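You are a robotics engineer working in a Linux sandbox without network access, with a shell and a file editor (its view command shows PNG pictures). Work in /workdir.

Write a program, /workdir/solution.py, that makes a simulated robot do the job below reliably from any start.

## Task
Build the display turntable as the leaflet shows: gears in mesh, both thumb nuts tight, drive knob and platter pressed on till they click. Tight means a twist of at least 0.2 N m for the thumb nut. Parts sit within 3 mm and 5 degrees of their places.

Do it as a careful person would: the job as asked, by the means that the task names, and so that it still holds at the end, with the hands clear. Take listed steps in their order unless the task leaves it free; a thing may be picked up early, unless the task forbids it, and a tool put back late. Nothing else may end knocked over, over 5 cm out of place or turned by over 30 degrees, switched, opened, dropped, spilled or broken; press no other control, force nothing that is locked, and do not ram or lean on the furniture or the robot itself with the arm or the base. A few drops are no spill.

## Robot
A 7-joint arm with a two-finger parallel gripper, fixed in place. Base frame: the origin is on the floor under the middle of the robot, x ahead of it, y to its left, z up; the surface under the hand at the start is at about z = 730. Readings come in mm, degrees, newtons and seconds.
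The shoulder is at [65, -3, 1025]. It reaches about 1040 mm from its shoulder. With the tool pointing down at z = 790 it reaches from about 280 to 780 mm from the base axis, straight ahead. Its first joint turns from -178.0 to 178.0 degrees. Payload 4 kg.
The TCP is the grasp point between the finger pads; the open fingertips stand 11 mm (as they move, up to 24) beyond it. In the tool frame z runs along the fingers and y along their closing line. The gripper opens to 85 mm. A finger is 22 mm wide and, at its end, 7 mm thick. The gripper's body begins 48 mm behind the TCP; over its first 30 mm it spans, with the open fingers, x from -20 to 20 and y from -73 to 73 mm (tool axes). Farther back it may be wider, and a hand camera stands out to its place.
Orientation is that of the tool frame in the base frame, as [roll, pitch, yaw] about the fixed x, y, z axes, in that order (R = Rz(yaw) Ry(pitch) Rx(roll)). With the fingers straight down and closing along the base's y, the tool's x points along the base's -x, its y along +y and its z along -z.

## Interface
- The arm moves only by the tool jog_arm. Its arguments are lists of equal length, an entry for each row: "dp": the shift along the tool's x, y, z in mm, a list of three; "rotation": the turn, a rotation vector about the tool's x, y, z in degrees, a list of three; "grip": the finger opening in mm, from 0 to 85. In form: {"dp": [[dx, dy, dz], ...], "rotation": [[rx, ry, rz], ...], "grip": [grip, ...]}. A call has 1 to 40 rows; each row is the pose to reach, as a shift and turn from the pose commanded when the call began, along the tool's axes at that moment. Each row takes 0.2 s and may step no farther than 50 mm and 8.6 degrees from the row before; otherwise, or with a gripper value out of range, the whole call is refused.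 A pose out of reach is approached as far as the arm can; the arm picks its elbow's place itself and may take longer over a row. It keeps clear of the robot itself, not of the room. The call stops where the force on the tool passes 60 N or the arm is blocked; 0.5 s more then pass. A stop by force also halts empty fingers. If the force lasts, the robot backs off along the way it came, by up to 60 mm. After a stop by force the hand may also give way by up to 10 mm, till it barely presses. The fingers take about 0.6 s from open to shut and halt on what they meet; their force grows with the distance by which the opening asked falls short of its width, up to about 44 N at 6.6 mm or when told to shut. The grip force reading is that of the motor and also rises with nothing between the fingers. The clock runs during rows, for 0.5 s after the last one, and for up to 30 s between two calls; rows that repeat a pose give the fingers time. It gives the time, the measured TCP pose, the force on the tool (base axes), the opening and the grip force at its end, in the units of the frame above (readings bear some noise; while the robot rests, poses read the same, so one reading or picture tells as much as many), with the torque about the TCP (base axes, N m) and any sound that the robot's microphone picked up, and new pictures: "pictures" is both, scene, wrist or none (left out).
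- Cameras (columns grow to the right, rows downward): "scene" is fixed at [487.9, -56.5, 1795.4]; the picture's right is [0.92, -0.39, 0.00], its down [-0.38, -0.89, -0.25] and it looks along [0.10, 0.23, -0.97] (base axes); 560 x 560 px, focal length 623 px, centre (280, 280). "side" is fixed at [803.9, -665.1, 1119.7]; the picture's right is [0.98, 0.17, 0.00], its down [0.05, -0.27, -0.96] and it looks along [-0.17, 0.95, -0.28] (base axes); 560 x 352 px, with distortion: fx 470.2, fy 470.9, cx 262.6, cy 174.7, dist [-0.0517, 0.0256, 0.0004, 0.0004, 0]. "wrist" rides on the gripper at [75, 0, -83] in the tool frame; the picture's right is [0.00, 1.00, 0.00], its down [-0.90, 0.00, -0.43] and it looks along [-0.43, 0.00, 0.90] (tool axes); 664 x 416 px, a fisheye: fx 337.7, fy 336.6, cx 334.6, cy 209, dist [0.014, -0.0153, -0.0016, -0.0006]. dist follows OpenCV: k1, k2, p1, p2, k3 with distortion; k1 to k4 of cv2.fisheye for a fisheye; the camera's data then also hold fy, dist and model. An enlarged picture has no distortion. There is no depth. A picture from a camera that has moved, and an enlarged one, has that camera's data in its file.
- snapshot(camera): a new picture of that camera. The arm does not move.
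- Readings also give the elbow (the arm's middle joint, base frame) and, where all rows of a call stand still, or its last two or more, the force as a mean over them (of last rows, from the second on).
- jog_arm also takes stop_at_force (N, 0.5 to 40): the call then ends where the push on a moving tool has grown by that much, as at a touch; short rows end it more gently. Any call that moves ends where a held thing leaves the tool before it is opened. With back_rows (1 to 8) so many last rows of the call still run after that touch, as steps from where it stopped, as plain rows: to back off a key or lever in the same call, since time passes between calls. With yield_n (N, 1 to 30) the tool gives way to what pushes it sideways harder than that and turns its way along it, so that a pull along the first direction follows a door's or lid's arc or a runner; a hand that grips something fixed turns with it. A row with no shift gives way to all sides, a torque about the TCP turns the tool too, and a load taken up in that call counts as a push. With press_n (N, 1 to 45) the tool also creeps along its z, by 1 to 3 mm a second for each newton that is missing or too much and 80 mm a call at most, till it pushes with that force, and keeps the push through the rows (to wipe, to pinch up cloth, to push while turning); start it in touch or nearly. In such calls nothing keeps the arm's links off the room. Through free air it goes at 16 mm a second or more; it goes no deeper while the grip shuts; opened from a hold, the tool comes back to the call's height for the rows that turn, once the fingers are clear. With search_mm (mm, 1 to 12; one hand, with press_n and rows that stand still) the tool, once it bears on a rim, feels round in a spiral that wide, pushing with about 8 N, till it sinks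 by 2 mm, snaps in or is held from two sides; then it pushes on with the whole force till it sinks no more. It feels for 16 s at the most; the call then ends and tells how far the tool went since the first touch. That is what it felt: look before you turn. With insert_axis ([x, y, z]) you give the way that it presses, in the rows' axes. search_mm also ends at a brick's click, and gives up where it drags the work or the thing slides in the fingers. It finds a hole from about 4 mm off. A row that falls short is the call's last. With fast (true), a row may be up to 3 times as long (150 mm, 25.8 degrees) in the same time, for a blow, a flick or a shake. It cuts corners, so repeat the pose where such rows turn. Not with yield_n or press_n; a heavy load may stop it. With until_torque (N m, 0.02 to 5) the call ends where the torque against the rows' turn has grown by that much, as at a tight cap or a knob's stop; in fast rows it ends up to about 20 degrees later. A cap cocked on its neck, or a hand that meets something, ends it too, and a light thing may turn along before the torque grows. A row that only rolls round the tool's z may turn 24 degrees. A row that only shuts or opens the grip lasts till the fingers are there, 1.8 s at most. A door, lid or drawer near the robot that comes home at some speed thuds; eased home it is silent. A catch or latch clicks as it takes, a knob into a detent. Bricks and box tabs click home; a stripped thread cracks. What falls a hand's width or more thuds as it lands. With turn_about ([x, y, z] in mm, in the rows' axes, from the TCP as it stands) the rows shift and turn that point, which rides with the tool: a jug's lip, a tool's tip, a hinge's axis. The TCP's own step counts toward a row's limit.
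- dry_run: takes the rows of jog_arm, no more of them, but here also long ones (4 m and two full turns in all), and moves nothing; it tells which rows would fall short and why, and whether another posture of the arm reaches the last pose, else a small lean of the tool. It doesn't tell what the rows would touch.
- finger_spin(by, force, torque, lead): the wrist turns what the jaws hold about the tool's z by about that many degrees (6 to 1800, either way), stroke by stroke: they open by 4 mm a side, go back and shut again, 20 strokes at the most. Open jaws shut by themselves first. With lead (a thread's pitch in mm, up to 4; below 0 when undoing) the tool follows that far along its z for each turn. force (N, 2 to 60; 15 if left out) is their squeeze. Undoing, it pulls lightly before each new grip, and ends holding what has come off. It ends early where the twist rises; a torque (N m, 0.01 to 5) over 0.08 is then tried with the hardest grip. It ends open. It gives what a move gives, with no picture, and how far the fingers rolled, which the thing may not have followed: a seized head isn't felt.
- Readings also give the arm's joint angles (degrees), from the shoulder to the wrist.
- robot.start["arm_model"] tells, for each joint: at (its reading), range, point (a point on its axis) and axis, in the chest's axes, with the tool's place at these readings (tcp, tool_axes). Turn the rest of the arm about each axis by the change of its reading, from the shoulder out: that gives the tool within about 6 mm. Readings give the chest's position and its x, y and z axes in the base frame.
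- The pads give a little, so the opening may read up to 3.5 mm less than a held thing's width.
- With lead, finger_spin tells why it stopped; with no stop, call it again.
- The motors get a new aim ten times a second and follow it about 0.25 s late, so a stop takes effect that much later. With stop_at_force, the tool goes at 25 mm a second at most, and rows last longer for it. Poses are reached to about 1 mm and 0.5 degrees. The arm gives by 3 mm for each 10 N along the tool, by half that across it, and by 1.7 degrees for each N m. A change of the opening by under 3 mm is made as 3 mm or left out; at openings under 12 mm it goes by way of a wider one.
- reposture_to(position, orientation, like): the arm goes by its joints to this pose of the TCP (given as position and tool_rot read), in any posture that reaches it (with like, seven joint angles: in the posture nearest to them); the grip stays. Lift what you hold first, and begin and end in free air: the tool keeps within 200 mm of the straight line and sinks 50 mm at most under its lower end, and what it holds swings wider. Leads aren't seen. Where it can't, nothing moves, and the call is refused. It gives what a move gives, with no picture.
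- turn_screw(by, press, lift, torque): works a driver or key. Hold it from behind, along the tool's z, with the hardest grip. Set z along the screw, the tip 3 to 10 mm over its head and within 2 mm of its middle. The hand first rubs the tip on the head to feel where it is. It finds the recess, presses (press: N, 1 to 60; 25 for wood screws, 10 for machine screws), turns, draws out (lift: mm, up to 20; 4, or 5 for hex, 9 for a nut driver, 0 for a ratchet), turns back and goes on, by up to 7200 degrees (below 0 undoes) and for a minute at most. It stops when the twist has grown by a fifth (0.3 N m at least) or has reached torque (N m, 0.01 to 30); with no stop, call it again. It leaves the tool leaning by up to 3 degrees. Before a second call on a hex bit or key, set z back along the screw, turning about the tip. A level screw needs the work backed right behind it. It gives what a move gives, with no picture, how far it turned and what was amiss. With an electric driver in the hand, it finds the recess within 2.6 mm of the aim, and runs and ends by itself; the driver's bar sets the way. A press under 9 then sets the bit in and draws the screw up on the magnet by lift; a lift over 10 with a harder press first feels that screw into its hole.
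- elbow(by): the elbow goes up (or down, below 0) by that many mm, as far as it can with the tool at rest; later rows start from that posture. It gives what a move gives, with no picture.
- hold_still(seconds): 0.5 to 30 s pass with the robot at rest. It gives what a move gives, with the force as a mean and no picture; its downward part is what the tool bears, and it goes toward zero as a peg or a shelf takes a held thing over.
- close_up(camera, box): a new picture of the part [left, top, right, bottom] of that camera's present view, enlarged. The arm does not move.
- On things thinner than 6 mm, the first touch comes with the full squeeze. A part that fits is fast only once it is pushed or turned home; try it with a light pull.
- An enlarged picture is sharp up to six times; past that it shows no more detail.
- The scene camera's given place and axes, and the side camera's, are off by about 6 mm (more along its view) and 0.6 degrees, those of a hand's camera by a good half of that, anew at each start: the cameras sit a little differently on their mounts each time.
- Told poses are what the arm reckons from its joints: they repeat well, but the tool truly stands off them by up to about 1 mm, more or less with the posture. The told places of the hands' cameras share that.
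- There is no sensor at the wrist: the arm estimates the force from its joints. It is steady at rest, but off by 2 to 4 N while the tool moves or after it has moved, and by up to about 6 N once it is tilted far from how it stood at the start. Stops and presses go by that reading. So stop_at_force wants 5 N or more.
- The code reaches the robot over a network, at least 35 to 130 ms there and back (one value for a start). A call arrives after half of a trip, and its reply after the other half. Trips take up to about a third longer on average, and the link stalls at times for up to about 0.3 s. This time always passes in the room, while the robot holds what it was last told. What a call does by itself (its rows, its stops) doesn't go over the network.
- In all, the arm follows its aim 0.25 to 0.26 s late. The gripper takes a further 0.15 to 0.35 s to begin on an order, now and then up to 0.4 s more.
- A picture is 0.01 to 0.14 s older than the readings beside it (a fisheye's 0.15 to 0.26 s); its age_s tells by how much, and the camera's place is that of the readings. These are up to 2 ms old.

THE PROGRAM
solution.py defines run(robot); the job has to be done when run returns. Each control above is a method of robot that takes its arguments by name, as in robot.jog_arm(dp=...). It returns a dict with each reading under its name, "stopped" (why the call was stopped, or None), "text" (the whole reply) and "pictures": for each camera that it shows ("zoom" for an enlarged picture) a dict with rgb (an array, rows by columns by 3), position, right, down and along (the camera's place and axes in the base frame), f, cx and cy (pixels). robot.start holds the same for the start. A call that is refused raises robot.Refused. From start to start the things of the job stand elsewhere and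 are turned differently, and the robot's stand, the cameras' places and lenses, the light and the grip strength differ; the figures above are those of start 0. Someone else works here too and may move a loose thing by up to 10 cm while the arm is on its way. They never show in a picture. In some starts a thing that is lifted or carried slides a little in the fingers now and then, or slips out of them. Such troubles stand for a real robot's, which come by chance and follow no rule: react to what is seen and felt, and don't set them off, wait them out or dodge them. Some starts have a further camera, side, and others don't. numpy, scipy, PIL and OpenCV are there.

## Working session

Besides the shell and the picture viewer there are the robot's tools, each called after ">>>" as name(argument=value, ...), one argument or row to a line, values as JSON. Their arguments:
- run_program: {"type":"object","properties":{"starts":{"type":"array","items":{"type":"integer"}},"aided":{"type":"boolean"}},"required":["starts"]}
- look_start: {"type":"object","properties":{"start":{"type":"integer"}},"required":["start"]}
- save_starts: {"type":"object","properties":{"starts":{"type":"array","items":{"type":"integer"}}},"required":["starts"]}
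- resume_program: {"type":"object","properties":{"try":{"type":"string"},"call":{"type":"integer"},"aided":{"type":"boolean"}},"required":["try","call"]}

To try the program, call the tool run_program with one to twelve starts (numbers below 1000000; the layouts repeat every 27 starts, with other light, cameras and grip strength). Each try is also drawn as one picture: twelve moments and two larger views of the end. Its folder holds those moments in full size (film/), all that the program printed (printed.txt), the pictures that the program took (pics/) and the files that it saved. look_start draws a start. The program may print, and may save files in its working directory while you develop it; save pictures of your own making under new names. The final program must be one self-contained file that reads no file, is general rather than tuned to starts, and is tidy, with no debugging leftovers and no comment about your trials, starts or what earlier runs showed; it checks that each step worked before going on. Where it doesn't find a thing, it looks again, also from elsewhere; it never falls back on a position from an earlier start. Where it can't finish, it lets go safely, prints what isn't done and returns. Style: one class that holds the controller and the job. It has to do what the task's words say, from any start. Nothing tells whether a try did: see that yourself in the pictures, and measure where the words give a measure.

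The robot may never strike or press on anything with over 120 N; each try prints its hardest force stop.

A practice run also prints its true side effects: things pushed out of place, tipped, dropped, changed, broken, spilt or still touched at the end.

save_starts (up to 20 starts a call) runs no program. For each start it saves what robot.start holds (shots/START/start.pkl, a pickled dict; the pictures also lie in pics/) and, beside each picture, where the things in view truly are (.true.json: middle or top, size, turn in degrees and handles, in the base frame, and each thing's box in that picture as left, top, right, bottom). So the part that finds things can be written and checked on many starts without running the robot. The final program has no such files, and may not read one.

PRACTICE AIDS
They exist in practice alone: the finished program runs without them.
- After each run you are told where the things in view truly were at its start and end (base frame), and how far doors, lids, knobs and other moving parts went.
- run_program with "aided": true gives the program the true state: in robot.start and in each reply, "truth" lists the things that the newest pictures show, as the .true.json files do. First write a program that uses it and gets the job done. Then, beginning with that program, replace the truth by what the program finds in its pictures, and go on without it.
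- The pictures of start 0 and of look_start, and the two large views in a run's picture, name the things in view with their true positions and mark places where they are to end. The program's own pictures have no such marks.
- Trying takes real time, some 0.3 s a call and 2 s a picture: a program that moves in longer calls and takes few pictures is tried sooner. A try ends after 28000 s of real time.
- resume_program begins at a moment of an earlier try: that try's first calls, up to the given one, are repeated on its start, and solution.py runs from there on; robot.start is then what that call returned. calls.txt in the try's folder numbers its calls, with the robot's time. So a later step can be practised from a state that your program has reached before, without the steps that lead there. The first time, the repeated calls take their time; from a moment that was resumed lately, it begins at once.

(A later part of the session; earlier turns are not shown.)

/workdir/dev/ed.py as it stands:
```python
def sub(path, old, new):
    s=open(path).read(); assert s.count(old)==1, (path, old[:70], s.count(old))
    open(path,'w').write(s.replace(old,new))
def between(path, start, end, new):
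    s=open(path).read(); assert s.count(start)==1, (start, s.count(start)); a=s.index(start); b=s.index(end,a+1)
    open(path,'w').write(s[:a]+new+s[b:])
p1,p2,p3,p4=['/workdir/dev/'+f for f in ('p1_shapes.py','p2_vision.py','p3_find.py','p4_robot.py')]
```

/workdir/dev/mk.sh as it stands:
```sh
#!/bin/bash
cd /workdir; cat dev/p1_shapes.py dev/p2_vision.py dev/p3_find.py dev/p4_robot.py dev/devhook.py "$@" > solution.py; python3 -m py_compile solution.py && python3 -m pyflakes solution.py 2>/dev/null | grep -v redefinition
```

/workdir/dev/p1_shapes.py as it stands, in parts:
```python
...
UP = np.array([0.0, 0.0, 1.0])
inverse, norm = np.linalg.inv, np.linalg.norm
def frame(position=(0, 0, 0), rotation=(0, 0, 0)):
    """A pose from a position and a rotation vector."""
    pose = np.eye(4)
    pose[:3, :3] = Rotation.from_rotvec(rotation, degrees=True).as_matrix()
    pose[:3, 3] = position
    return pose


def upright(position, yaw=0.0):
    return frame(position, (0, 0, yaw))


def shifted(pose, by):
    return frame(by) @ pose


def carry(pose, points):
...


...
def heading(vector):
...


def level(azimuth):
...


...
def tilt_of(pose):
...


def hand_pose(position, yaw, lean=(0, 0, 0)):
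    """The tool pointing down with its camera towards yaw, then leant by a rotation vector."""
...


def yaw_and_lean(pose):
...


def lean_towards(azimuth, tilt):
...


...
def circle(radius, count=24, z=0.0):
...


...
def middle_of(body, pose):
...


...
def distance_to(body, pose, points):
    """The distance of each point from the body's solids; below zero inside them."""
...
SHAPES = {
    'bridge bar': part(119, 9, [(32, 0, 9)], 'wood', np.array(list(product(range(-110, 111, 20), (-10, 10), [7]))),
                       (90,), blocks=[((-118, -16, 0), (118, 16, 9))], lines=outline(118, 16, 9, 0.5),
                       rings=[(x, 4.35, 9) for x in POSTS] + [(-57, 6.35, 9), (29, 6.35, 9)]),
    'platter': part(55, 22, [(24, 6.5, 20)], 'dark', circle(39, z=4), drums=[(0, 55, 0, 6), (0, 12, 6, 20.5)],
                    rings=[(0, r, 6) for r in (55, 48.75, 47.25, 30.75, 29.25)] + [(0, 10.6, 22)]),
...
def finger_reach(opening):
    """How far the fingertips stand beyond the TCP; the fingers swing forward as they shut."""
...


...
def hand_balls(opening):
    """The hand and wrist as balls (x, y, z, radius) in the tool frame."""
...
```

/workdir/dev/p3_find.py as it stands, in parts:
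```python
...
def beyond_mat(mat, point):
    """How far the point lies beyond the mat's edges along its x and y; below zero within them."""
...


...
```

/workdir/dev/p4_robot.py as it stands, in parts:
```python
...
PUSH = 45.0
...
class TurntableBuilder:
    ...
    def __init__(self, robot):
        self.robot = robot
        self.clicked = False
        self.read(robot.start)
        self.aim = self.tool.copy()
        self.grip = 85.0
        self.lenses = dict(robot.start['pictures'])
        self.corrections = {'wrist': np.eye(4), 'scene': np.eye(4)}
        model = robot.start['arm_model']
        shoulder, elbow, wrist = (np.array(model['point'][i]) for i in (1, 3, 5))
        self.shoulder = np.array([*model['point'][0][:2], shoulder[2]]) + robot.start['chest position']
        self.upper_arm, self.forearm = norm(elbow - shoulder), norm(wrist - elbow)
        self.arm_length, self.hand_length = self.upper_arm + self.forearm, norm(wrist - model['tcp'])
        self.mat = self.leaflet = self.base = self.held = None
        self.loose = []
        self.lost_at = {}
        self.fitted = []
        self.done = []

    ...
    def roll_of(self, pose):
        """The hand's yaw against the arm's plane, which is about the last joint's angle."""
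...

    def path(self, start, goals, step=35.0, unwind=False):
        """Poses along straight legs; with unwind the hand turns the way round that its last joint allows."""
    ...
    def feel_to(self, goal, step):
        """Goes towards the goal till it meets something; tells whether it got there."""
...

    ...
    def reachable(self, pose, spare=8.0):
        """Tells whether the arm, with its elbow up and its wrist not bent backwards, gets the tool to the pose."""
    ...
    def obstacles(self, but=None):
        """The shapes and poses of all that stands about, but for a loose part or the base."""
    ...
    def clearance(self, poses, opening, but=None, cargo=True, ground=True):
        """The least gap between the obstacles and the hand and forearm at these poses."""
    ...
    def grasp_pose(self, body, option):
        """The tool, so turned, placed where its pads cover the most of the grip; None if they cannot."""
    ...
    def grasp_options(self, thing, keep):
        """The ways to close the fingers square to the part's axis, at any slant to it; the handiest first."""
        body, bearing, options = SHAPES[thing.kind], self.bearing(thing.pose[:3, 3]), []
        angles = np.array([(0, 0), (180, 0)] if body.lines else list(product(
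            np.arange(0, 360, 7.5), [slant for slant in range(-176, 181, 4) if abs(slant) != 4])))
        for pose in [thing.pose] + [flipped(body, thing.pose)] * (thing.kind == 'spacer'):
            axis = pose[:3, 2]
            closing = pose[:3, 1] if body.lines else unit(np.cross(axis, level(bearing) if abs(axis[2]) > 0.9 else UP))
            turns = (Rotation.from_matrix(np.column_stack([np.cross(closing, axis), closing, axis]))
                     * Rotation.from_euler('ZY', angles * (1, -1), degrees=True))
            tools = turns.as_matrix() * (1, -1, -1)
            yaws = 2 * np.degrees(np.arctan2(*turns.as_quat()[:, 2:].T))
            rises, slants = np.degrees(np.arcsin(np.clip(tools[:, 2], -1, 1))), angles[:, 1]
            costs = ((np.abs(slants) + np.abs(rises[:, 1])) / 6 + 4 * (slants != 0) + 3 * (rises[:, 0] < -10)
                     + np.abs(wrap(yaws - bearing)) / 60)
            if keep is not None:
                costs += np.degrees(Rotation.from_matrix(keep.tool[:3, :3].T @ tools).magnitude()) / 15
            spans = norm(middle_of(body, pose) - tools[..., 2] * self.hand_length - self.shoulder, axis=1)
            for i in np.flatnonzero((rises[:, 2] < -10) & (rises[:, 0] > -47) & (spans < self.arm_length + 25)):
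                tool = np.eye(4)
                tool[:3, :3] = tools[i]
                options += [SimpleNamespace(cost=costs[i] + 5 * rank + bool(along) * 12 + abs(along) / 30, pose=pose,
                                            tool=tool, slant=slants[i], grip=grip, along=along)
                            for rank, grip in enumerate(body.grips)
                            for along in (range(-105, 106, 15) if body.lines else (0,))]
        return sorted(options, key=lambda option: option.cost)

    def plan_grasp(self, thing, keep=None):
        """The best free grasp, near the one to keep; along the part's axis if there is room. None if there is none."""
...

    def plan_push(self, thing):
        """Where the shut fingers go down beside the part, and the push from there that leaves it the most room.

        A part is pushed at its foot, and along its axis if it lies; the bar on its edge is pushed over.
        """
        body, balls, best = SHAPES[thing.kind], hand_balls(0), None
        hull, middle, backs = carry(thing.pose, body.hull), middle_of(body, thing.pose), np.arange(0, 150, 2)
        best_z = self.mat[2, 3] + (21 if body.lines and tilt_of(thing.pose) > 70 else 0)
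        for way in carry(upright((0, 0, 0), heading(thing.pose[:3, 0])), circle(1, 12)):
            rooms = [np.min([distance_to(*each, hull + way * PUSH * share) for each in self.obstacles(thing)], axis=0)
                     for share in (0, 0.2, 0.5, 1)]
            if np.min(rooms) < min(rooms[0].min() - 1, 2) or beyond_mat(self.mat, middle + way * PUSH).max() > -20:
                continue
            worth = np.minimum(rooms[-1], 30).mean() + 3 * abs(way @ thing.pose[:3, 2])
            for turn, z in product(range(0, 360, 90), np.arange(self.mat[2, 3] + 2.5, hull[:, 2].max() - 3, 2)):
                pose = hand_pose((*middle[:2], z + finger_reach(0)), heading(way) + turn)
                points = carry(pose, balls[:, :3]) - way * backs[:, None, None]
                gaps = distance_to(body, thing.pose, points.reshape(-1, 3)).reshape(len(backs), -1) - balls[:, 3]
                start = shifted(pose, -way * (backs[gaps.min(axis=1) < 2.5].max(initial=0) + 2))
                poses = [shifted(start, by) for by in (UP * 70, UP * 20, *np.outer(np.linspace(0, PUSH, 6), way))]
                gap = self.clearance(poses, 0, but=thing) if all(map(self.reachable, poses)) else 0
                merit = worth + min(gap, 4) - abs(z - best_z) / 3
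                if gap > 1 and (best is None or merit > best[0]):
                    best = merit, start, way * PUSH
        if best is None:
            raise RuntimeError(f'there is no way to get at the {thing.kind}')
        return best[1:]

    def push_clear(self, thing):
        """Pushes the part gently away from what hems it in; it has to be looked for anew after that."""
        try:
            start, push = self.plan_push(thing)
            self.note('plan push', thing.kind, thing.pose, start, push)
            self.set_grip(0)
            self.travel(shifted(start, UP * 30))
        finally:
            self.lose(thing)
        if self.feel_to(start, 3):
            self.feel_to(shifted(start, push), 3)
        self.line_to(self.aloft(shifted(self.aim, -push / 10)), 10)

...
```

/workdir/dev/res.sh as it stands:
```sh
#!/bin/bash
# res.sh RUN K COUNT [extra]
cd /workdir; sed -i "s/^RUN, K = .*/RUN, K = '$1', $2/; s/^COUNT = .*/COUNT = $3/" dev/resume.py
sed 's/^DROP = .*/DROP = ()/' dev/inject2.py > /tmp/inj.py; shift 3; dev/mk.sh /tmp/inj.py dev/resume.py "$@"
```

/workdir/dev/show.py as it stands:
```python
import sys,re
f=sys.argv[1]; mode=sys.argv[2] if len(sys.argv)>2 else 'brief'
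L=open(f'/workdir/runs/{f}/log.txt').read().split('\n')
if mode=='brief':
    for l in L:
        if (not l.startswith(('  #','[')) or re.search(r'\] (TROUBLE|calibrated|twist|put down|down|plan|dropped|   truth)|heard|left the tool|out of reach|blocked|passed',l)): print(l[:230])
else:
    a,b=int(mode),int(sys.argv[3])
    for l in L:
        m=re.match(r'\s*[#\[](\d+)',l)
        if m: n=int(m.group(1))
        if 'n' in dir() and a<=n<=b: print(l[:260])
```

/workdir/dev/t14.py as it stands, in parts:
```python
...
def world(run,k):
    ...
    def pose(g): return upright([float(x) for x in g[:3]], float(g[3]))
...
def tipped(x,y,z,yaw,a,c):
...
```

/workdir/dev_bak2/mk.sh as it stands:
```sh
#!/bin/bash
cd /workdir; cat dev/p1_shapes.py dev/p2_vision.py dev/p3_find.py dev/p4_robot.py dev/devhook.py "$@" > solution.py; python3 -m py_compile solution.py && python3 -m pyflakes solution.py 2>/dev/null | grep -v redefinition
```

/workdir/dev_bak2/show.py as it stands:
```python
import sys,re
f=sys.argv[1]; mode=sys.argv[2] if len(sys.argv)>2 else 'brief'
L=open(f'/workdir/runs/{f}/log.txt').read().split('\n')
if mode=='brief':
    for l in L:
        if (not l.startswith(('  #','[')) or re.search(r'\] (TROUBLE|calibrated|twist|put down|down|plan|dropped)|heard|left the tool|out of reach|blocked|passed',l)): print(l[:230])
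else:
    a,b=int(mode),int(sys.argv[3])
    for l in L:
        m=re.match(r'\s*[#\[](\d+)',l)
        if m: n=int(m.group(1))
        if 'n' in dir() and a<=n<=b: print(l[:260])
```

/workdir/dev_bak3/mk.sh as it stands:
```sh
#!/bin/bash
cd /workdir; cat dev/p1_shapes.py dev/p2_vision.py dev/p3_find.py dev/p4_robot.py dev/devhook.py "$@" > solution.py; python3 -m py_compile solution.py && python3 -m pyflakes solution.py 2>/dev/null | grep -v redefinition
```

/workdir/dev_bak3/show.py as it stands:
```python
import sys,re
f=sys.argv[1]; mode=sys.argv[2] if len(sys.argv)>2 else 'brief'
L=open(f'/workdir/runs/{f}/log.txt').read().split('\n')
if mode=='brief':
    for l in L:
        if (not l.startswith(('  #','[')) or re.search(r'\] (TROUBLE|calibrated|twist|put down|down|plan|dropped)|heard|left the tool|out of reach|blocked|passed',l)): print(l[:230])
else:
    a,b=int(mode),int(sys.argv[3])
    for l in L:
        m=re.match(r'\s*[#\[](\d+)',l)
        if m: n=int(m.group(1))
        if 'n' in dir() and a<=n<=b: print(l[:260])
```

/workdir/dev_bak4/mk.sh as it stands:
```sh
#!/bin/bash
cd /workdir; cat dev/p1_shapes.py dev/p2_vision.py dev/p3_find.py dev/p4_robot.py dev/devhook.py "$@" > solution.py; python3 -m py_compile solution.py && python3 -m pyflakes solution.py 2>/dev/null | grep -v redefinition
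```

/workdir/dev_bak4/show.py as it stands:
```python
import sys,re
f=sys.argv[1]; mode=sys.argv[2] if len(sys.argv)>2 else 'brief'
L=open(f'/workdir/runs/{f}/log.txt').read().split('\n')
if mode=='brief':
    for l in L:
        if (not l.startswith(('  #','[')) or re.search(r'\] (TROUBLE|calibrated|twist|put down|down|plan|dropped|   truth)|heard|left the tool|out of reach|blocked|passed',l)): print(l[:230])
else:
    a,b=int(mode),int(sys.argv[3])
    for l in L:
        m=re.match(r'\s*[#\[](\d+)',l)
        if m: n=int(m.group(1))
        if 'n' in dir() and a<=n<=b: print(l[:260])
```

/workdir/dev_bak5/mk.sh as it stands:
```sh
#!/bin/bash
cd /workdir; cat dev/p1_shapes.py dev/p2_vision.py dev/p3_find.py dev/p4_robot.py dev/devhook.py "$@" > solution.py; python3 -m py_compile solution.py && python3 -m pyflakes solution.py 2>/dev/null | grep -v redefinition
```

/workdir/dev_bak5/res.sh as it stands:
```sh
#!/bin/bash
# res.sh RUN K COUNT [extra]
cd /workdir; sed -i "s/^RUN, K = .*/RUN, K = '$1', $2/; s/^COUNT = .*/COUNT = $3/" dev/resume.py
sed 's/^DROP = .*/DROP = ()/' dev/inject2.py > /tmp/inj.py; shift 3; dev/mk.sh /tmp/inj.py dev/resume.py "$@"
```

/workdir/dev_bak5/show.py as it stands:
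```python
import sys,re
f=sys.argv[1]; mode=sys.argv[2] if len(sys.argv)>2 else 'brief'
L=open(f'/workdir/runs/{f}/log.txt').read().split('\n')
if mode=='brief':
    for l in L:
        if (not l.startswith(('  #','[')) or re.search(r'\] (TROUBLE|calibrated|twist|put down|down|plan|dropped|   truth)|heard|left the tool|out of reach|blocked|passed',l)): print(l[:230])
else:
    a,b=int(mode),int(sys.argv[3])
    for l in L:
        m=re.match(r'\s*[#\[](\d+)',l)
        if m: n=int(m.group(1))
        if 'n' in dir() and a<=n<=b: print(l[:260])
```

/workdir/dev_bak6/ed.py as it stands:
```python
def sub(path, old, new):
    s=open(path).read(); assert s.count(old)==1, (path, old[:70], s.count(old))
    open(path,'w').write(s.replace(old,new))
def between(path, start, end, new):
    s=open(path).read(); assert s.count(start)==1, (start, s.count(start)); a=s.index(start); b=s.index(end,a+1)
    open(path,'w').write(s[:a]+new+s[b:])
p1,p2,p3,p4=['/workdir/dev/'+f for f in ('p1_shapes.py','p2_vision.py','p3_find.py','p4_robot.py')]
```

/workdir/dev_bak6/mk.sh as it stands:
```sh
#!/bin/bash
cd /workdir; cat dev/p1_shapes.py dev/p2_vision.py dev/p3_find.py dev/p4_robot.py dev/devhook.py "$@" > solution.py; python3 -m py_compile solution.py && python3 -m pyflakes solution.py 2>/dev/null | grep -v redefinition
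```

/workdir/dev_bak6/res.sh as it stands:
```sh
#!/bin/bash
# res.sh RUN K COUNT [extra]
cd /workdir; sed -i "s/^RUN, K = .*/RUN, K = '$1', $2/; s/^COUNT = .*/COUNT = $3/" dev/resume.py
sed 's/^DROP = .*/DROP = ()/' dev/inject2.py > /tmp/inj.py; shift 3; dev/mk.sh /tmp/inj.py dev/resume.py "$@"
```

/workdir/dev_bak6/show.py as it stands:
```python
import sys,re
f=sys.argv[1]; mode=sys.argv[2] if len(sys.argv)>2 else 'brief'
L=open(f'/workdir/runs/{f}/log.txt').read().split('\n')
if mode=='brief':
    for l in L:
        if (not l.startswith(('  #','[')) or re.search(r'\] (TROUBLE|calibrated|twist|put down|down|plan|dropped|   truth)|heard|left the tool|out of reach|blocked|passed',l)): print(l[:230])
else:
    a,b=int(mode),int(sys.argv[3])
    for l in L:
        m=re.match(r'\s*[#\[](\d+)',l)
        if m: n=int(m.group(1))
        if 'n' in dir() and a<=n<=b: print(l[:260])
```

View /workdir/runs/033_start35/film.png

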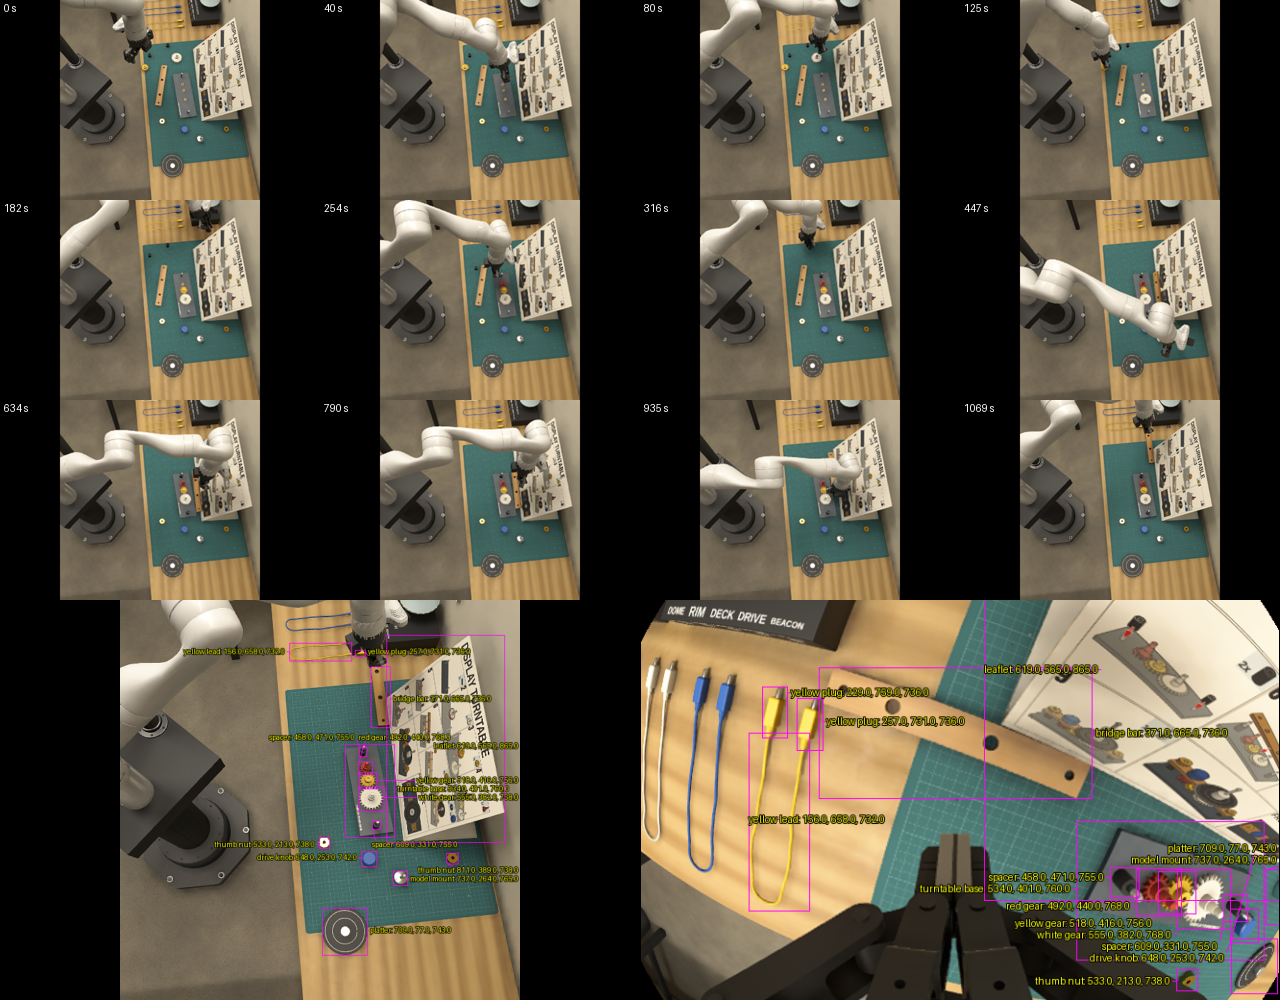

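```bash
cd /workdir; python3 dev/show.py 033_start35 158 168 | cut -c1-200; dev/mk.sh; cat > dev/t19.py <<'E'
import sys; sys.path.insert(0,'/workdir/dev')
from t14 import *
b=world('032_start35',5); body=SHAPES['bridge bar']
for x,y in ((430.85,602.52),(401.57,633.58),(371,665)):
    t=SimpleNamespace(kind='bridge bar',pose=upright((x,y,732.7),-46.5)); b.loose=[t]
    print(carry(inverse(b.mat),t.pose[:3,3]).round(),carry(inverse(b.leaflet),t.pose[:3,3]).round())
    for o in b.grasp_options(t,None):
        if o.along>-60: continue
        g=b.grasp_pose(body,o)
        above=shifted(g,UP*80)
        balls=hand_balls(41); P=carry(g,balls[:,:3]); Q=carry(above,balls[:,:3])
        print(o.along,round(b.roll_of(g)),b.reachable(g),b.reachable(above),[round(b.clearance([p],41,but=t),1) for p in (g,above)],[(round((distance_to(*ob,P)-balls[:,3]).min(),1),round((distance_to(*ob,Q)-balls[:,3]).min(),1)) for ob in b.obstacles(t)])
E
python3 dev/t19.py | sed 's/np.float64//g'
```

```text
[158] candidate bridge bar <(401.43 633.82 732.46 | yaw -46.62 tip 0.00 0.00) sup 0.98 n 194> 0.98
[159] part bridge bar <(401.57 633.58 732.73 | yaw -46.64 tip 0.00 0.00) sup 1.00 n 194> 1.00 1.00
[159] plan push bridge bar (401.57 633.58 732.73 | yaw -46.64 tip 0.00 0.00) (492.20 537.61 761.31 | yaw 133.36 tip -0.00 -0.00) [-31.0, 33.0, 0.0]
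  #160 jog_arm dp=3 grip=0.00 -> [421.9, 589.9, 912.0] F[-0.5, 0.6, -0.2] Tz-0.1 w0.0 q[56, 65, -16, 23, 15, 93, -4] t998.1 
  #161 jog_arm dp=17 grip=0.00 -> [492.3, 537.7, 791.2] F[-0.1, -0.4, 0.0] Tz0.06 w0.0 q[44, 70, -28, 38, 27, 76, 72] t1002.2 
  #162 jog_arm dp=12 grip=0.00 stop_at_force=9 -> [492.4, 537.8, 761.5] F[0.7, -0.5, 0.6] Tz0.23 w0.0 q[44, 72, -27, 39, 27, 73, 72] t1005.2 
  #163 jog_arm dp=17 grip=0.00 stop_at_force=9 -> [461.4, 570.9, 761.5] F[0.3, -0.2, 0.0] Tz0.07 w0.0 q[48, 73, -27, 36, 27, 75, 70] t1009.2 
  #164 jog_arm dp=10 grip=0.00 -> [464.5, 567.4, 835.0] F[0.1, -1.2, -0.5] Tz-0.02 w0.0 q[48, 69, -27, 32, 26, 83, 71] t1011.8 
  #165 jog_arm dp=15 grip=0.00 -> [379.7, 593.4, 907.8] F[0.4, -0.6, 1.2] Tz0.08 w0.0 q[55, 50, -15, 56, 13, 65, -7] t1015.5 
[166] candidate bridge bar <(372.18 664.56 732.45 | yaw -46.40 tip 0.00 0.00) sup 0.98 n 194> 0.98
[167] part bridge bar <(372.33 664.35 732.77 | yaw -46.45 tip 0.00 0.00) sup 1.00 n 194> 1.00 1.00
[167] TROUBLE there is no way to get at the bridge bar
  #168 jog_arm dp=3 grip=0.00 -> [379.7, 593.4, 907.7] F[0.4, -0.7, 1.3] Tz0.08 w0.0 q[55, 50, -15, 56, 13, 65, -7] t1018.3 
[-227.   29.    0.] [-156.  -17.    0.]
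-60 71 True False [(-6.9), (29.5)] [((128.9), (157.8)), ((-6.9), (29.5)), ((42.0), (48.5))]
-60 -109 True False [(-6.9), (29.5)] [((103.8), (157.1)), ((-6.9), (29.5)), ((76.9), (81.8))]
-75 69 False False [(3.1), (32.2)] [((139.4), (171.2)), ((3.1), (32.2)), ((27.9), (35.9))]
-75 -111 False False [(3.1), (32.2)] [((114.3), (165.0)), ((3.1), (32.2)), ((62.3), (67.9))]
-90 68 False False [(14.4), (24.5)] [((150.6), (184.8)), ((17.5), (39.2)), ((14.4), (24.5))]
-90 -112 False False [(17.5), (39.2)] [((123.8), (173.6)), ((17.5), (39.2)), ((47.8), (54.4))]
-105 67 False False [(2.5), (15.6)] [((162.4), (198.6)), ((32.3), (49.1)), ((2.5), (15.6))]
-105 -113 False False [(32.3), (41.5)] [((134.1), (183.0)), ((32.3), (49.1)), ((33.5), (41.5))]
[-269.   30.    0.] [-199.  -18.    0.]
-60 67 False False [(4.1), (16.7)] [((160.5), (196.5)), ((30.0), (47.4)), ((4.1), (16.7))]
-75 66 False False [(-4.5), (11.1)] [((172.6), (210.5)), ((44.9), (58.9)), ((-4.5), (11.1))]
-60 -113 False False [(30.0), (43.4)] [((132.4), (181.6)), ((30.0), (47.4)), ((35.6), (43.4))]
-90 65 False False [(-6.0), (10.3)] [((185.1), (224.5)), ((53.3), (71.4)), ((-6.0), (10.3))]
-75 -114 False False [(21.7), (31.4)] [((143.3), (191.5)), ((44.7), (58.9)), ((21.7), (31.4))]
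-105 64 False False [(-15.8), (10.1)] [((197.9), (238.7)), ((61.0), (84.7)), ((-15.8), (10.1))]
-90 -115 False False [(8.6), (21.0)] [((154.8), (201.9)), ((44.9), (71.4)), ((8.6), (21.0))]
-105 -116 False False [(-2.3), (13.7)] [((166.8), (212.8)), ((46.3), (82.2)), ((-2.3), (13.7))]
[-313.   31.    0.] [-243.  -19.    0.]
-60 64 False False [(-14.7), (10.4)] [((196.8), (237.6)), ((60.8), (83.9)), ((-14.7), (10.4))]
-75 63 False False [(-19.7), (10.2)] [((209.8), (251.9)), ((70.1), (97.5)), ((-19.7), (10.2))]
-60 -116 False False [(-1.1), (14.4)] [((165.8), (211.8)), ((46.5), (82.6)), ((-1.1), (14.4))]
-90 62 False False [(-19.7), (7.5)] [((223.1), (265.0)), ((80.6), (108.1)), ((-19.7), (7.5))]
-75 -117 False False [(-6.2), (11.4)] [((178.1), (223.2)), ((50.6), (85.4)), ((-6.2), (11.4))]
-105 61 False False [(-19.7), (-5.7)] [((236.5), (277.6)), ((92.2), (117.5)), ((-19.7), (-5.7))]
-90 -118 False False [(-6.6), (7.5)] [((190.8), (234.9)), ((57.2), (90.1)), ((-6.6), (7.5))]
-105 -119 False False [(-16.7), (-5.7)] [((203.8), (246.9)), ((65.8), (96.5)), ((-16.7), (-5.7))]
```

```bash
cd /workdir; cat > /tmp/e.py <<'E'
import sys; sys.path.insert(0,'/workdir/dev')
from ed import *
between(p4,'    def plan_push(self, thing):','    def push_clear(self, thing):','''    def start_of_push(self, thing, tip, way, tool):
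        """The tool, so turned, with its shut fingers just short of the part on the way to the point tip."""
        body, balls = SHAPES[thing.kind], hand_balls(0)
        pose, backs = shifted(tool, tip - tool[:3, 2] * finger_reach(0)), np.arange(0, 2 * body.radius + 60, 2)
        points = carry(pose, balls[:, :3]) - way * backs[:, None, None]
        gaps = distance_to(body, thing.pose, points.reshape(-1, 3)).reshape(len(backs), -1) - balls[:, 3]
        return shifted(pose, -way * (backs[gaps.min(axis=1) < 2.5].max(initial=0) + 2))

    def plan_push(self, thing):
        """Where the shut fingers go down beside the part, and the push from there that leaves it the most room.

        A part is pushed at its foot, and along its axis if it lies; the bar on its edge is pushed over.
        """
        body, best = SHAPES[thing.kind], None
        hull, middle = carry(thing.pose, body.hull), middle_of(body, thing.pose)
        best_z = self.mat[2, 3] + (21 if body.lines and tilt_of(thing.pose) > 70 else 0)
        for way in carry(upright((0, 0, 0), heading(thing.pose[:3, 0])), circle(1, 12)):
            rooms = [np.min([distance_to(*each, hull + way * PUSH * share) for each in self.obstacles(thing)], axis=0)
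                     for share in (0, 0.2, 0.5, 1)]
            if np.min(rooms) < min(rooms[0].min() - 1, 2) or beyond_mat(self.mat, middle + way * PUSH).max() > -20:
                continue
            worth = np.minimum(rooms[-1], 30).mean() + 3 * abs(way @ thing.pose[:3, 2])
            for z, tilt, along, turn in product(np.arange(self.mat[2, 3] + 2.5, hull[:, 2].max() - 3, 2), (0, 15),
                                                (0, -112, 112) if body.lines else (0,), range(0, 360, 90)):
                merit = worth - abs(z - best_z) / 3 - tilt / 10 - abs(along) / 50
                if best is not None and merit + 4 <= best[0] or z < self.mat[2, 3] + tilt / 4:
                    continue
                tool = hand_pose((0, 0, 0), heading(way) + turn, lean_towards(heading(self.mat[:3, 1]), tilt))
                start = self.start_of_push(thing, np.r_[(middle + thing.pose[:3, 0] * along)[:2], z], way, tool)
                poses = [shifted(start, by) for by in (UP * 70, UP * 20, *np.outer(np.linspace(0, PUSH, 6), way))]
                gap = self.clearance(poses, 0, but=thing) if all(map(self.reachable, poses)) else 0
                if gap > 1 and (best is None or merit + min(gap, 4) > best[0]):
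                    best = merit + min(gap, 4), start, way * PUSH
        if best is None:
            raise RuntimeError(f'there is no way to get at the {thing.kind}')
        return best[1:]

''')
sub(p4,'''        angles = np.array([(0, 0), (180, 0)] if body.lines else list(product(
            np.arange(0, 360, 7.5), [slant for slant in range(-176, 181, 4) if abs(slant) != 4])))
''','''        angles = np.array(list(product((0, 180), range(-40, 41, 10)) if body.lines else product(
            np.arange(0, 360, 7.5), [slant for slant in range(-176, 181, 4) if abs(slant) != 4])))
''')
E
python3 /tmp/e.py; dev/mk.sh
cat > dev/t19.py <<'E'
import sys; sys.path.insert(0,'/workdir/dev')
from t14 import *
b=world('032_start35',5); body=SHAPES['bridge bar']
others=[SimpleNamespace(kind=k,pose=upright((x,y,732.6))) for k,x,y in (('model mount',737,264),('thumb nut',811,389),('thumb nut',533,213),('drive knob',648,253),('platter',709,77))]
P=[upright(np.array((584.9,454.3,747.5))+level(-47.15)*d,-47.15)@frame(rotation=(49.6,0,0))@frame((0,0,-4.5)) for d in (0,45,90,135,-45)]
P+=[upright((x,y,732.7),-46.5) for x,y in ((489,539.7),(459.7,570.9),(430.85,602.52),(401.57,633.58),(371,665))]
P+=[upright(carry(b.base,(0,y,16)),-43)@frame(rotation=(90,0,0))@frame((0,0,-4.5)) for y in (-52,-70,-140)]
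for p in P:
    t=SimpleNamespace(kind='bridge bar',pose=p); b.loose=[t]+others; t0=time.time()
    g=b.plan_grasp(t)
    print(carry(inverse(b.leaflet),middle_of(body,p)).round(),round(tilt_of(p)), g and (g.along,g.slant,round(g.gap,1)),end=' ')
    try: s,push=b.plan_push(t); print('   tip',carry(inverse(b.leaflet),carry(s,(0,0,finger_reach(0)))).round(1),round(heading(s[:3,0])),'lean',round(norm(yaw_and_lean(s)[1])),(push@b.leaflet[:3,:3]).round(1),round(b.clearance([s],0,but=t),1),round(time.time()-t0,1))
    except RuntimeError as e: print(e)
E
python3 dev/t19.py | sed 's/np.float64//g;s/np.int64//g'
```

```text
[57. -4. 15.] 50 None    tip [-74.8  -4.9   8.5] -47 lean 15 [45.   0.2  0. ] 4.0 1.1
[102.  -4.  15.] 50 None    tip [-29.8  -4.7   8.5] -47 lean 15 [45.   0.2  0. ] 3.9 0.7
[147.  -4.  15.] 50 None    tip [277.2  -3.3  26.5] 133 lean 15 [-45.   -0.2   0. ] 1.1 1.2
[192.  -4.  15.] 50 None    tip [241.7  32.5   4.5] -76 lean 15 [ 39.1 -22.3   0. ] 9.4 1.6
[12. -4. 15.] 50 None    tip [144.2  -3.9  10.5] 133 lean 15 [-45.   -0.2   0. ] 4.1 1.0
[-71. -17.   5.] 0 None    tip [ 59.4 -15.    4.5] 43 lean 15 [-45.   -0.7   0. ] 3.8 1.4
[-113.  -18.    5.] 0 None    tip [ 16.6 -15.5   4.5] 43 lean 15 [-45.   -0.7   0. ] 6.5 1.3
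[-156.  -17.    5.] 0 (-105, (20), (10.1))    tip [-26.2 -15.3   4.5] 43 lean 15 [-45.   -0.7   0. ] 9.3 0.9
[-199.  -18.    5.] 0 (-75, (20), (21.7))    tip [-292.4   13.5    4.5] -167 lean 15 [-21.9 -39.3   0. ] 11.3 0.7
[-243.  -19.    5.] 0 (-30, (20), (20.8))    tip [-243.2   10.8    4.5] -46 lean 15 [  0.7 -45.    0. ] 15.5 0.4
[  66. -129.   16.] 90 None    tip [  64.9 -111.1   22.5] -43 lean 0 [  3.5 -44.9   0. ] 4.0 1.4
[  68. -147.   16.] 90 None    tip [  78.1 -125.4   20.5] -73 lean 0 [-19.4 -40.6   0. ] 9.6 0.2
[  73. -217.   16.] 90 None    tip [  74.8 -236.7   20.5] 47 lean 0 [-3.5 44.9  0. ] 55.5 0.1
```

```bash
cd /workdir; dev/res.sh 032_start35 5 1
```

```text
(no output)
```

>>> resume_program(
  try="032_start35",
  call=201,
)

```text
start 35: the program crashed; ended at 2424 s after 449 calls; force stops 0; side effects: none; picture: runs/034_start35/film.png
truly, at the start (base frame, mm): turntable base middle [534.0, 401.0, 760.0], turned -43.0 degrees; red gear middle [434.0, 756.0, 754.0], turned 96.0 degrees; yellow gear middle [266.0, 390.0, 742.0], turned 48.0 degrees; white gear middle [366.0, 551.0, 754.0], turned 135.0 degrees; bridge bar middle [402.0, 367.0, 736.0], turned 121.0 degrees; spacer middle [278.0, 578.0, 743.0], turned -32.0 degrees; spacer middle [239.0, 463.0, 743.0], turned 63.0 degrees; model mount middle [737.0, 264.0, 765.0], turned 54.0 degrees; thumb nut middle [811.0, 389.0, 738.0], turned 177.0 degrees; thumb nut middle [533.0, 213.0, 738.0], turned 33.0 degrees; drive knob middle [648.0, 253.0, 742.0], turned 150.0 degrees; platter middle [709.0, 77.0, 743.0], turned 147.0 degrees; leaflet middle [618.0, 564.0, 865.0], turned -47.0 degrees
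truly, at the end (base frame, mm): turntable base middle [534.0, 401.0, 760.0], turned -43.0 degrees; red gear middle [492.0, 440.0, 768.0], turned 19.0 degrees; yellow gear middle [518.0, 416.0, 756.0], turned 103.0 degrees; white gear middle [555.0, 382.0, 768.0], turned 121.0 degrees; bridge bar middle [638.0, 391.0, 745.0], turned -47.0 degrees; spacer middle [609.0, 331.0, 755.0], turned -57.0 degrees; spacer middle [458.0, 471.0, 755.0], turned 23.0 degrees; model mount middle [737.0, 264.0, 765.0], turned 54.0 degrees; thumb nut middle [811.0, 389.0, 738.0], turned 177.0 degrees; thumb nut middle [533.0, 213.0, 738.0], turned 33.0 degrees; drive knob middle [648.0, 253.0, 742.0], turned 150.0 degrees; platter middle [709.0, 77.0, 743.0], turned 147.0 degrees; leaflet middle [618.0, 565.0, 865.0], turned -47.0 degrees; yellow plug middle [257.0, 731.0, 736.0], turned -45.0 degrees; yellow plug middle [229.0, 759.0, 736.0], turned -45.0 degrees; yellow lead middle [156.0, 658.0, 732.0]
there is no free grasp on the bridge bar; trying again
there is no free grasp on the bridge bar; trying again
there is no free grasp on the bridge bar; trying again
there is no free grasp on the bridge bar; trying again
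there is no free grasp on the bridge bar; trying again
there is no free grasp on the bridge bar; trying again
there is no free grasp on the bridge bar; trying again
Traceback (most recent call last):
  File "solution.py", line 1758, in run
    b.carry_out(step)
    ~~~~~~~~~~~^^^^^^
  File "solution.py", line 1721, in carry_out
    _carry_out(self, step)
    ~~~~~~~~~~^^^^^^^^^^^^
  File "solution.py", line 1621, in carry_out
    raise RuntimeError(f'giving up on the {step.kind}')
RuntimeError: giving up on the bridge bar
```

```bash
cd /workdir; python3 dev/show.py 034_start35 | cut -c1-200
```

```text
[33] plan push bridge bar (587.37 456.70 745.03 | yaw -47.17 tip -32.02 -29.66) (490.68 546.74 764.49 | yaw -47.09 tip -10.49 -10.49) [31.0, -33.0, 0.0]
[47] plan push bridge bar (613.47 422.74 742.44 | yaw -47.38 tip -26.73 -24.72) (517.56 513.50 762.49 | yaw -47.30 tip -10.49 -10.49) [30.0, -33.0, 0.0]
[61] plan push bridge bar (642.17 391.47 742.46 | yaw -47.36 tip -26.82 -24.70) (725.06 288.00 768.49 | yaw 132.72 tip -10.49 -10.49) [-30.0, 33.0, 0.0]
[75] plan push bridge bar (613.53 422.61 742.73 | yaw -47.37 tip -26.78 -24.74) (517.59 513.36 762.49 | yaw -47.29 tip -10.49 -10.49) [30.0, -33.0, 0.0]
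[80] TROUBLE there is no free grasp on the bridge bar
[94] plan push bridge bar (641.98 391.58 742.34 | yaw -47.37 tip -26.75 -24.68) (724.85 288.10 768.49 | yaw 132.71 tip -10.49 -10.49) [-30.0, 33.0, 0.0]
[108] plan push bridge bar (613.07 422.95 742.71 | yaw -47.36 tip -26.70 -24.72) (517.13 513.67 762.49 | yaw -47.28 tip -10.49 -10.49) [30.0, -33.0, 0.0]
[122] plan push bridge bar (641.45 392.25 742.57 | yaw -47.35 tip -26.71 -24.61) (724.35 288.80 760.49 | yaw 132.73 tip -10.49 -10.49) [-30.0, 33.0, 0.0]
[136] plan push bridge bar (612.49 423.95 743.17 | yaw -47.37 tip -26.79 -24.72) (516.57 514.71 762.49 | yaw -47.29 tip -10.49 -10.49) [30.0, -33.0, 0.0]
[141] TROUBLE there is no free grasp on the bridge bar
[155] plan push bridge bar (640.76 393.24 742.56 | yaw -47.38 tip -26.68 -24.63) (723.62 289.75 760.49 | yaw 132.71 tip -10.49 -10.49) [-30.0, 33.0, 0.0]
[169] plan push bridge bar (612.12 424.43 743.25 | yaw -47.35 tip -26.77 -24.73) (516.16 515.15 760.49 | yaw -47.27 tip -10.49 -10.49) [30.0, -33.0, 0.0]
[183] plan push bridge bar (640.26 393.45 742.37 | yaw -47.33 tip -26.63 -24.57) (723.20 290.03 760.49 | yaw 132.75 tip -10.49 -10.49) [-30.0, 33.0, 0.0]
[197] plan push bridge bar (611.74 424.59 742.46 | yaw -47.34 tip -26.57 -24.62) (515.77 515.30 762.49 | yaw -47.26 tip -10.49 -10.49) [30.0, -33.0, 0.0]
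[202] TROUBLE there is no free grasp on the bridge bar
  #204 elbow by=300 -> [543.5, 485.3, 835.6] F[-0.9, -1.0, -0.8] Tz0.18 w0.0 q[55, 52, 20, 68, -22, 48, -78] t1329.9 ['out of reach, approached as far as the arm can: row 1']
[217] plan push bridge bar (640.70 393.11 742.31 | yaw -47.34 tip -26.56 -24.48) (723.64 289.70 760.49 | yaw 132.74 tip -10.49 -10.49) [-30.0, 33.0, 0.0]
[231] plan push bridge bar (612.08 424.12 742.41 | yaw -47.33 tip -26.51 -24.55) (516.10 514.81 762.49 | yaw -47.25 tip -10.49 -10.49) [31.0, -33.0, 0.0]
[245] plan push bridge bar (640.71 393.05 742.30 | yaw -47.35 tip -26.54 -24.51) (723.62 289.60 760.49 | yaw 132.73 tip -10.49 -10.49) [-30.0, 33.0, 0.0]
[259] plan push bridge bar (612.35 424.25 743.13 | yaw -47.34 tip -26.59 -24.53) (516.38 514.97 760.49 | yaw -47.26 tip -10.49 -10.49) [30.0, -33.0, 0.0]
[264] TROUBLE there is no free grasp on the bridge bar
[278] plan push bridge bar (640.91 392.73 742.51 | yaw -47.35 tip -26.42 -24.39) (723.83 289.29 760.49 | yaw 132.73 tip -10.49 -10.49) [-30.0, 33.0, 0.0]
[292] plan push bridge bar (612.37 423.96 743.00 | yaw -47.31 tip -26.42 -24.38) (516.36 514.64 762.49 | yaw -47.23 tip -10.49 -10.49) [31.0, -33.0, 0.0]
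[306] plan push bridge bar (641.09 392.72 742.39 | yaw -47.36 tip -26.41 -24.32) (724.01 289.28 760.49 | yaw 132.72 tip -10.49 -10.49) [-30.0, 33.0, 0.0]
[320] plan push bridge bar (612.48 423.96 742.90 | yaw -47.34 tip -26.41 -24.40) (516.53 514.69 762.49 | yaw -47.26 tip -10.49 -10.49) [30.0, -33.0, 0.0]
[325] TROUBLE there is no free grasp on the bridge bar
[339] plan push bridge bar (640.96 393.04 742.30 | yaw -47.32 tip -26.33 -24.32) (723.95 289.66 760.49 | yaw 132.76 tip -10.49 -10.49) [-31.0, 33.0, 0.0]
[353] plan push bridge bar (611.76 424.54 742.55 | yaw -47.33 tip -26.31 -24.32) (515.79 515.25 762.49 | yaw -47.25 tip -10.49 -10.49) [31.0, -33.0, 0.0]
[367] plan push bridge bar (641.23 392.91 742.77 | yaw -47.34 tip -26.38 -24.43) (724.18 289.49 760.49 | yaw 132.74 tip -10.49 -10.49) [-30.0, 33.0, 0.0]
[381] plan push bridge bar (612.86 423.52 742.89 | yaw -47.35 tip -26.36 -24.37) (516.93 514.26 762.49 | yaw -47.27 tip -10.49 -10.49) [30.0, -33.0, 0.0]
[386] TROUBLE there is no free grasp on the bridge bar
  #388 elbow by=300 -> [544.7, 484.2, 835.1] F[0.0, -1.3, 0.2] Tz0.18 w0.0 q[55, 53, 22, 68, -23, 49, -78] t2154.1 ['out of reach, approached as far as the arm can: row 1']
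[401] plan push bridge bar (641.88 391.92 742.42 | yaw -47.35 tip -26.34 -24.31) (724.82 288.49 760.49 | yaw 132.73 tip -10.49 -10.49) [-30.0, 33.0, 0.0]
[415] plan push bridge bar (612.74 423.18 742.58 | yaw -47.34 tip -26.25 -24.30) (516.80 513.91 762.49 | yaw -47.26 tip -10.49 -10.49) [30.0, -33.0, 0.0]
[429] plan push bridge bar (641.47 392.42 742.72 | yaw -47.35 tip -26.31 -24.33) (724.42 289.00 760.49 | yaw 132.73 tip -10.49 -10.49) [-30.0, 33.0, 0.0]
[443] plan push bridge bar (612.57 423.61 742.78 | yaw -47.33 tip -26.26 -24.27) (516.61 514.33 762.49 | yaw -47.25 tip -10.49 -10.49) [31.0, -33.0, 0.0]
[448] TROUBLE there is no free grasp on the bridge bar
```

```bash
cd /workdir; cat > /tmp/e.py <<'E'
import sys; sys.path.insert(0,'/workdir/dev')
from ed import *
sub(p4,'''            worth = np.minimum(rooms[-1], 30).mean() + 3 * abs(way @ thing.pose[:3, 2])
''','''            undoes = way @ self.last_push < -PUSH / 2
            worth = np.minimum(rooms[-1], 30).mean() + 3 * abs(way @ thing.pose[:3, 2]) - 30 * undoes
''')
sub(p4,'''        self.lost_at = {}
''','''        self.lost_at = {}
        self.last_push = np.zeros(3)
''')
sub(p4,'''        if self.feel_to(start, 3):
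''','''        self.last_push = push
        if self.feel_to(start, 3):
''')
E
python3 /tmp/e.py; dev/mk.sh
cat > dev/t20.py <<'E'
import sys; sys.path.insert(0,'/workdir/dev')
from t14 import *
b=world('032_start35',5); body=SHAPES['bridge bar']
others=[SimpleNamespace(kind=k,pose=upright((x,y,732.6))) for k,x,y in (('model mount',737,264),('thumb nut',811,389),('thumb nut',533,213),('drive knob',648,253),('platter',709,77))]
p=tipped(587.37,456.70,745.03,-47.17,-32.02,-29.66)
p=upright(np.array((582.5,452,745.5)),-47.3)@frame(rotation=(37,0,0))@frame((0,0,-4.5))
for i in range(14):
    t=SimpleNamespace(kind='bridge bar',pose=p); b.loose=[t]+others; t0=time.time()
    g=b.plan_grasp(t)
    print(carry(inverse(b.leaflet),middle_of(body,p)).round(),round(tilt_of(p)), g and (g.along,g.slant,round(g.gap,1)),end=' ')
    if g: break
    try: s,push=b.plan_push(t); print('   tip',carry(inverse(b.leaflet),carry(s,(0,0,finger_reach(0)))).round(1),round(heading(s[:3,0])),'lean',round(norm(yaw_and_lean(s)[1])),(push@b.leaflet[:3,:3]).round(1),round(b.clearance([s],0,but=t),1),round(time.time()-t0,1))
    except RuntimeError as e: print(e); break
    b.last_push=push; p=shifted(p,push*0.94)
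E
python3 dev/t20.py | sed 's/np.float64//g;s/np.int64//g'
```

```text
[57. -8. 13.] 37 None    tip [-74.7  -7.9   4.5] -47 lean 15 [45.   0.1  0. ] 4.9 0.8
[100.  -8.  13.] 37 None    tip [-32.4  -7.8   6.5] -47 lean 15 [45.   0.1  0. ] 5.7 0.6
[142.  -7.  13.] 37 None    tip [273.8  -7.2  12.5] 133 lean 15 [-45.   -0.1   0. ] 1.3 0.8
[100.  -8.  13.] 37 None    tip [231.6  -7.3   6.5] 133 lean 15 [-45.   -0.1   0. ] 13.4 0.7
[57. -8. 13.] 37 None    tip [189.3  -7.4   6.5] 43 lean 15 [-45.   -0.1   0. ] 3.1 0.8
[15. -8. 13.] 37 None    tip [147.   -7.4   8.5] 43 lean 15 [-45.   -0.1   0. ] 4.1 0.7
[-27.  -8.  13.] 37 None    tip [104.7  -7.5   8.5] 43 lean 15 [-45.   -0.1   0. ] 4.2 0.7
[-70.  -8.  13.] 37 None    tip [62.4 -7.6  4.5] -47 lean 15 [-45.   -0.1   0. ] 4.7 0.6
[-112.   -8.   13.] 37 None    tip [20.1 -7.7  6.5] 133 lean 15 [-45.   -0.1   0. ] 5.6 0.6
[-154.   -8.   13.] 37 None    tip [-22.2  -7.8   4.5] 133 lean 15 [-45.   -0.1   0. ] 4.8 1.1
[-197.   -8.   13.] 37 None    tip [-287.6   28.1    4.5] -168 lean 15 [-22.4 -39.    0. ] 16.9 1.1
[-218.  -45.   13.] 37 None    tip [-217.7   -8.8    4.5] -47 lean 15 [  0.1 -45.    0. ] 5.7 0.5
[-218.  -87.   13.] 37 None    tip [-217.6  -57.1    2.5] -47 lean 0 [  0.1 -45.    0. ] 37.5 0.5
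[-217. -129.   13.] 37 None    tip [-217.5  -99.4    2.5] -47 lean 0 [  0.1 -45.    0. ] 37.5 0.5
```

```bash
cd /workdir; wc -l runs/033_start35/calls.txt; sed -n '1,3p;338,346p' runs/033_start35/calls.txt; python3 dev/show.py 033_start35 139 143 | cut -c1-160; dev/res.sh 032_start35 5 1
```

```text
401 runs/033_start35/calls.txt
1 0.1 s snapshot
2 0.7 s snapshot
3 2.4 s close_up
338 946.8 s jog_arm
339 946.9 s close_up
340 950.1 s jog_arm
341 950.4 s close_up
342 953.5 s jog_arm
343 953.6 s snapshot
344 954.2 s close_up
345 956.6 s jog_arm
346 960.9 s jog_arm
  #139 jog_arm dp=12 grip=0.00 -> [543.7, 371.7, 879.9] F[0.5, -0.6, 0.5] Tz-0.03 w0.0 q[25, 52, -28, 61, 23, 72, 56] t950.1 
[140] part bridge bar <(535.89 400.95 774.45 | yaw -42.83 tip 0.00 0.00) sup 0.55 n 146> 0.33 0.00
  #141 jog_arm dp=11 grip=0.00 -> [479.1, 527.6, 913.0] F[0.6, -0.7, -0.2] Tz0.09 w0.0 q[48, 60, -15, 34, 13, 88, -4] t953.5 
[142] candidate bridge bar <(459.61 571.15 732.45 | yaw -46.95 tip 0.00 0.00) sup 0.97 n 194> 0.97
[143] part bridge bar <(459.74 570.89 732.70 | yaw -46.99 tip 0.00 0.00) sup 1.00 n 194> 1.00 1.00
[143] plan push bridge bar (459.74 570.89 732.70 | yaw -46.99 tip 0.00 0.00) (549.78 474.36 761.31 | yaw 133.01 tip -0.00 -0.00) [-31.0, 33.0, 0.0]
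```

>>> resume_program(
  try="033_start35",
  call=342,
)

```text
start 35: the program ran to its end; ended at 1074 s after 60 calls; force stops 0; side effects: none; picture: runs/035_start35/film.png
truly, at the start (base frame, mm): turntable base middle [534.0, 401.0, 760.0], turned -43.0 degrees; red gear middle [434.0, 756.0, 754.0], turned 96.0 degrees; yellow gear middle [266.0, 390.0, 742.0], turned 48.0 degrees; white gear middle [366.0, 551.0, 754.0], turned 135.0 degrees; bridge bar middle [402.0, 367.0, 736.0], turned 121.0 degrees; spacer middle [278.0, 578.0, 743.0], turned -32.0 degrees; spacer middle [239.0, 463.0, 743.0], turned 63.0 degrees; model mount middle [737.0, 264.0, 765.0], turned 54.0 degrees; thumb nut middle [811.0, 389.0, 738.0], turned 177.0 degrees; thumb nut middle [533.0, 213.0, 738.0], turned 33.0 degrees; drive knob middle [648.0, 253.0, 742.0], turned 150.0 degrees; platter middle [709.0, 77.0, 743.0], turned 147.0 degrees; leaflet middle [618.0, 564.0, 865.0], turned -47.0 degrees
truly, at the end (base frame, mm): turntable base middle [534.0, 401.0, 760.0], turned -43.0 degrees; red gear middle [492.0, 440.0, 768.0], turned 19.0 degrees; yellow gear middle [518.0, 416.0, 756.0], turned 103.0 degrees; white gear middle [555.0, 382.0, 768.0], turned 121.0 degrees; bridge bar middle [534.0, 401.0, 771.0], turned -43.0 degrees; spacer middle [609.0, 331.0, 755.0], turned -57.0 degrees; spacer middle [458.0, 471.0, 755.0], turned 23.0 degrees; model mount middle [737.0, 264.0, 765.0], turned 54.0 degrees; thumb nut middle [811.0, 389.0, 738.0], turned 177.0 degrees; thumb nut middle [533.0, 213.0, 738.0], turned 33.0 degrees; drive knob middle [648.0, 253.0, 742.0], turned 150.0 degrees; platter middle [709.0, 77.0, 743.0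], turned 147.0 degrees; leaflet middle [619.0, 565.0, 865.0], turned -47.0 degrees; yellow plug middle [257.0, 731.0, 736.0], turned -45.0 degrees
```

```bash
cd /workdir; python3 dev/show.py 035_start35 | cut -c1-200
```

```text
[17] plan push bridge bar (460.01 571.08 732.35 | yaw -46.97 tip 0.00 0.00) (550.07 474.58 761.31 | yaw 133.03 tip -0.00 -0.00) [-31.0, 33.0, 0.0]
[25] plan bridge bar (430.60 601.05 732.71 | yaw -46.60 tip 0.00 0.00) (357.63 678.20 760.23 | yaw 133.40 tip 13.47 -14.24) 20 9.76 48
[35] put down (306.07 475.05 732.35 | yaw -44.81 tip -0.14 0.00)
[38] plan bridge bar (306.07 475.05 732.62 | yaw -44.81 tip 0.00 -0.00) (306.07 475.05 757.84 | yaw 135.19 tip -0.00 -0.00) 0 38.86 48
  #39 elbow by=300 -> [231.5, 549.8, 834.0] F[0.7, -0.1, -0.8] Tz0.07 w47.9 q[53, 46, -16, 85, -10, 45, 78] t1038.4 ['out of reach, approached as far as the arm can: row 1']
[55] down (0.43 0.60 34.97 | yaw -0.03 tip -0.10 0.10)
```

```bash
cd /workdir; dev/mk.sh
```

```text
(no output)
```

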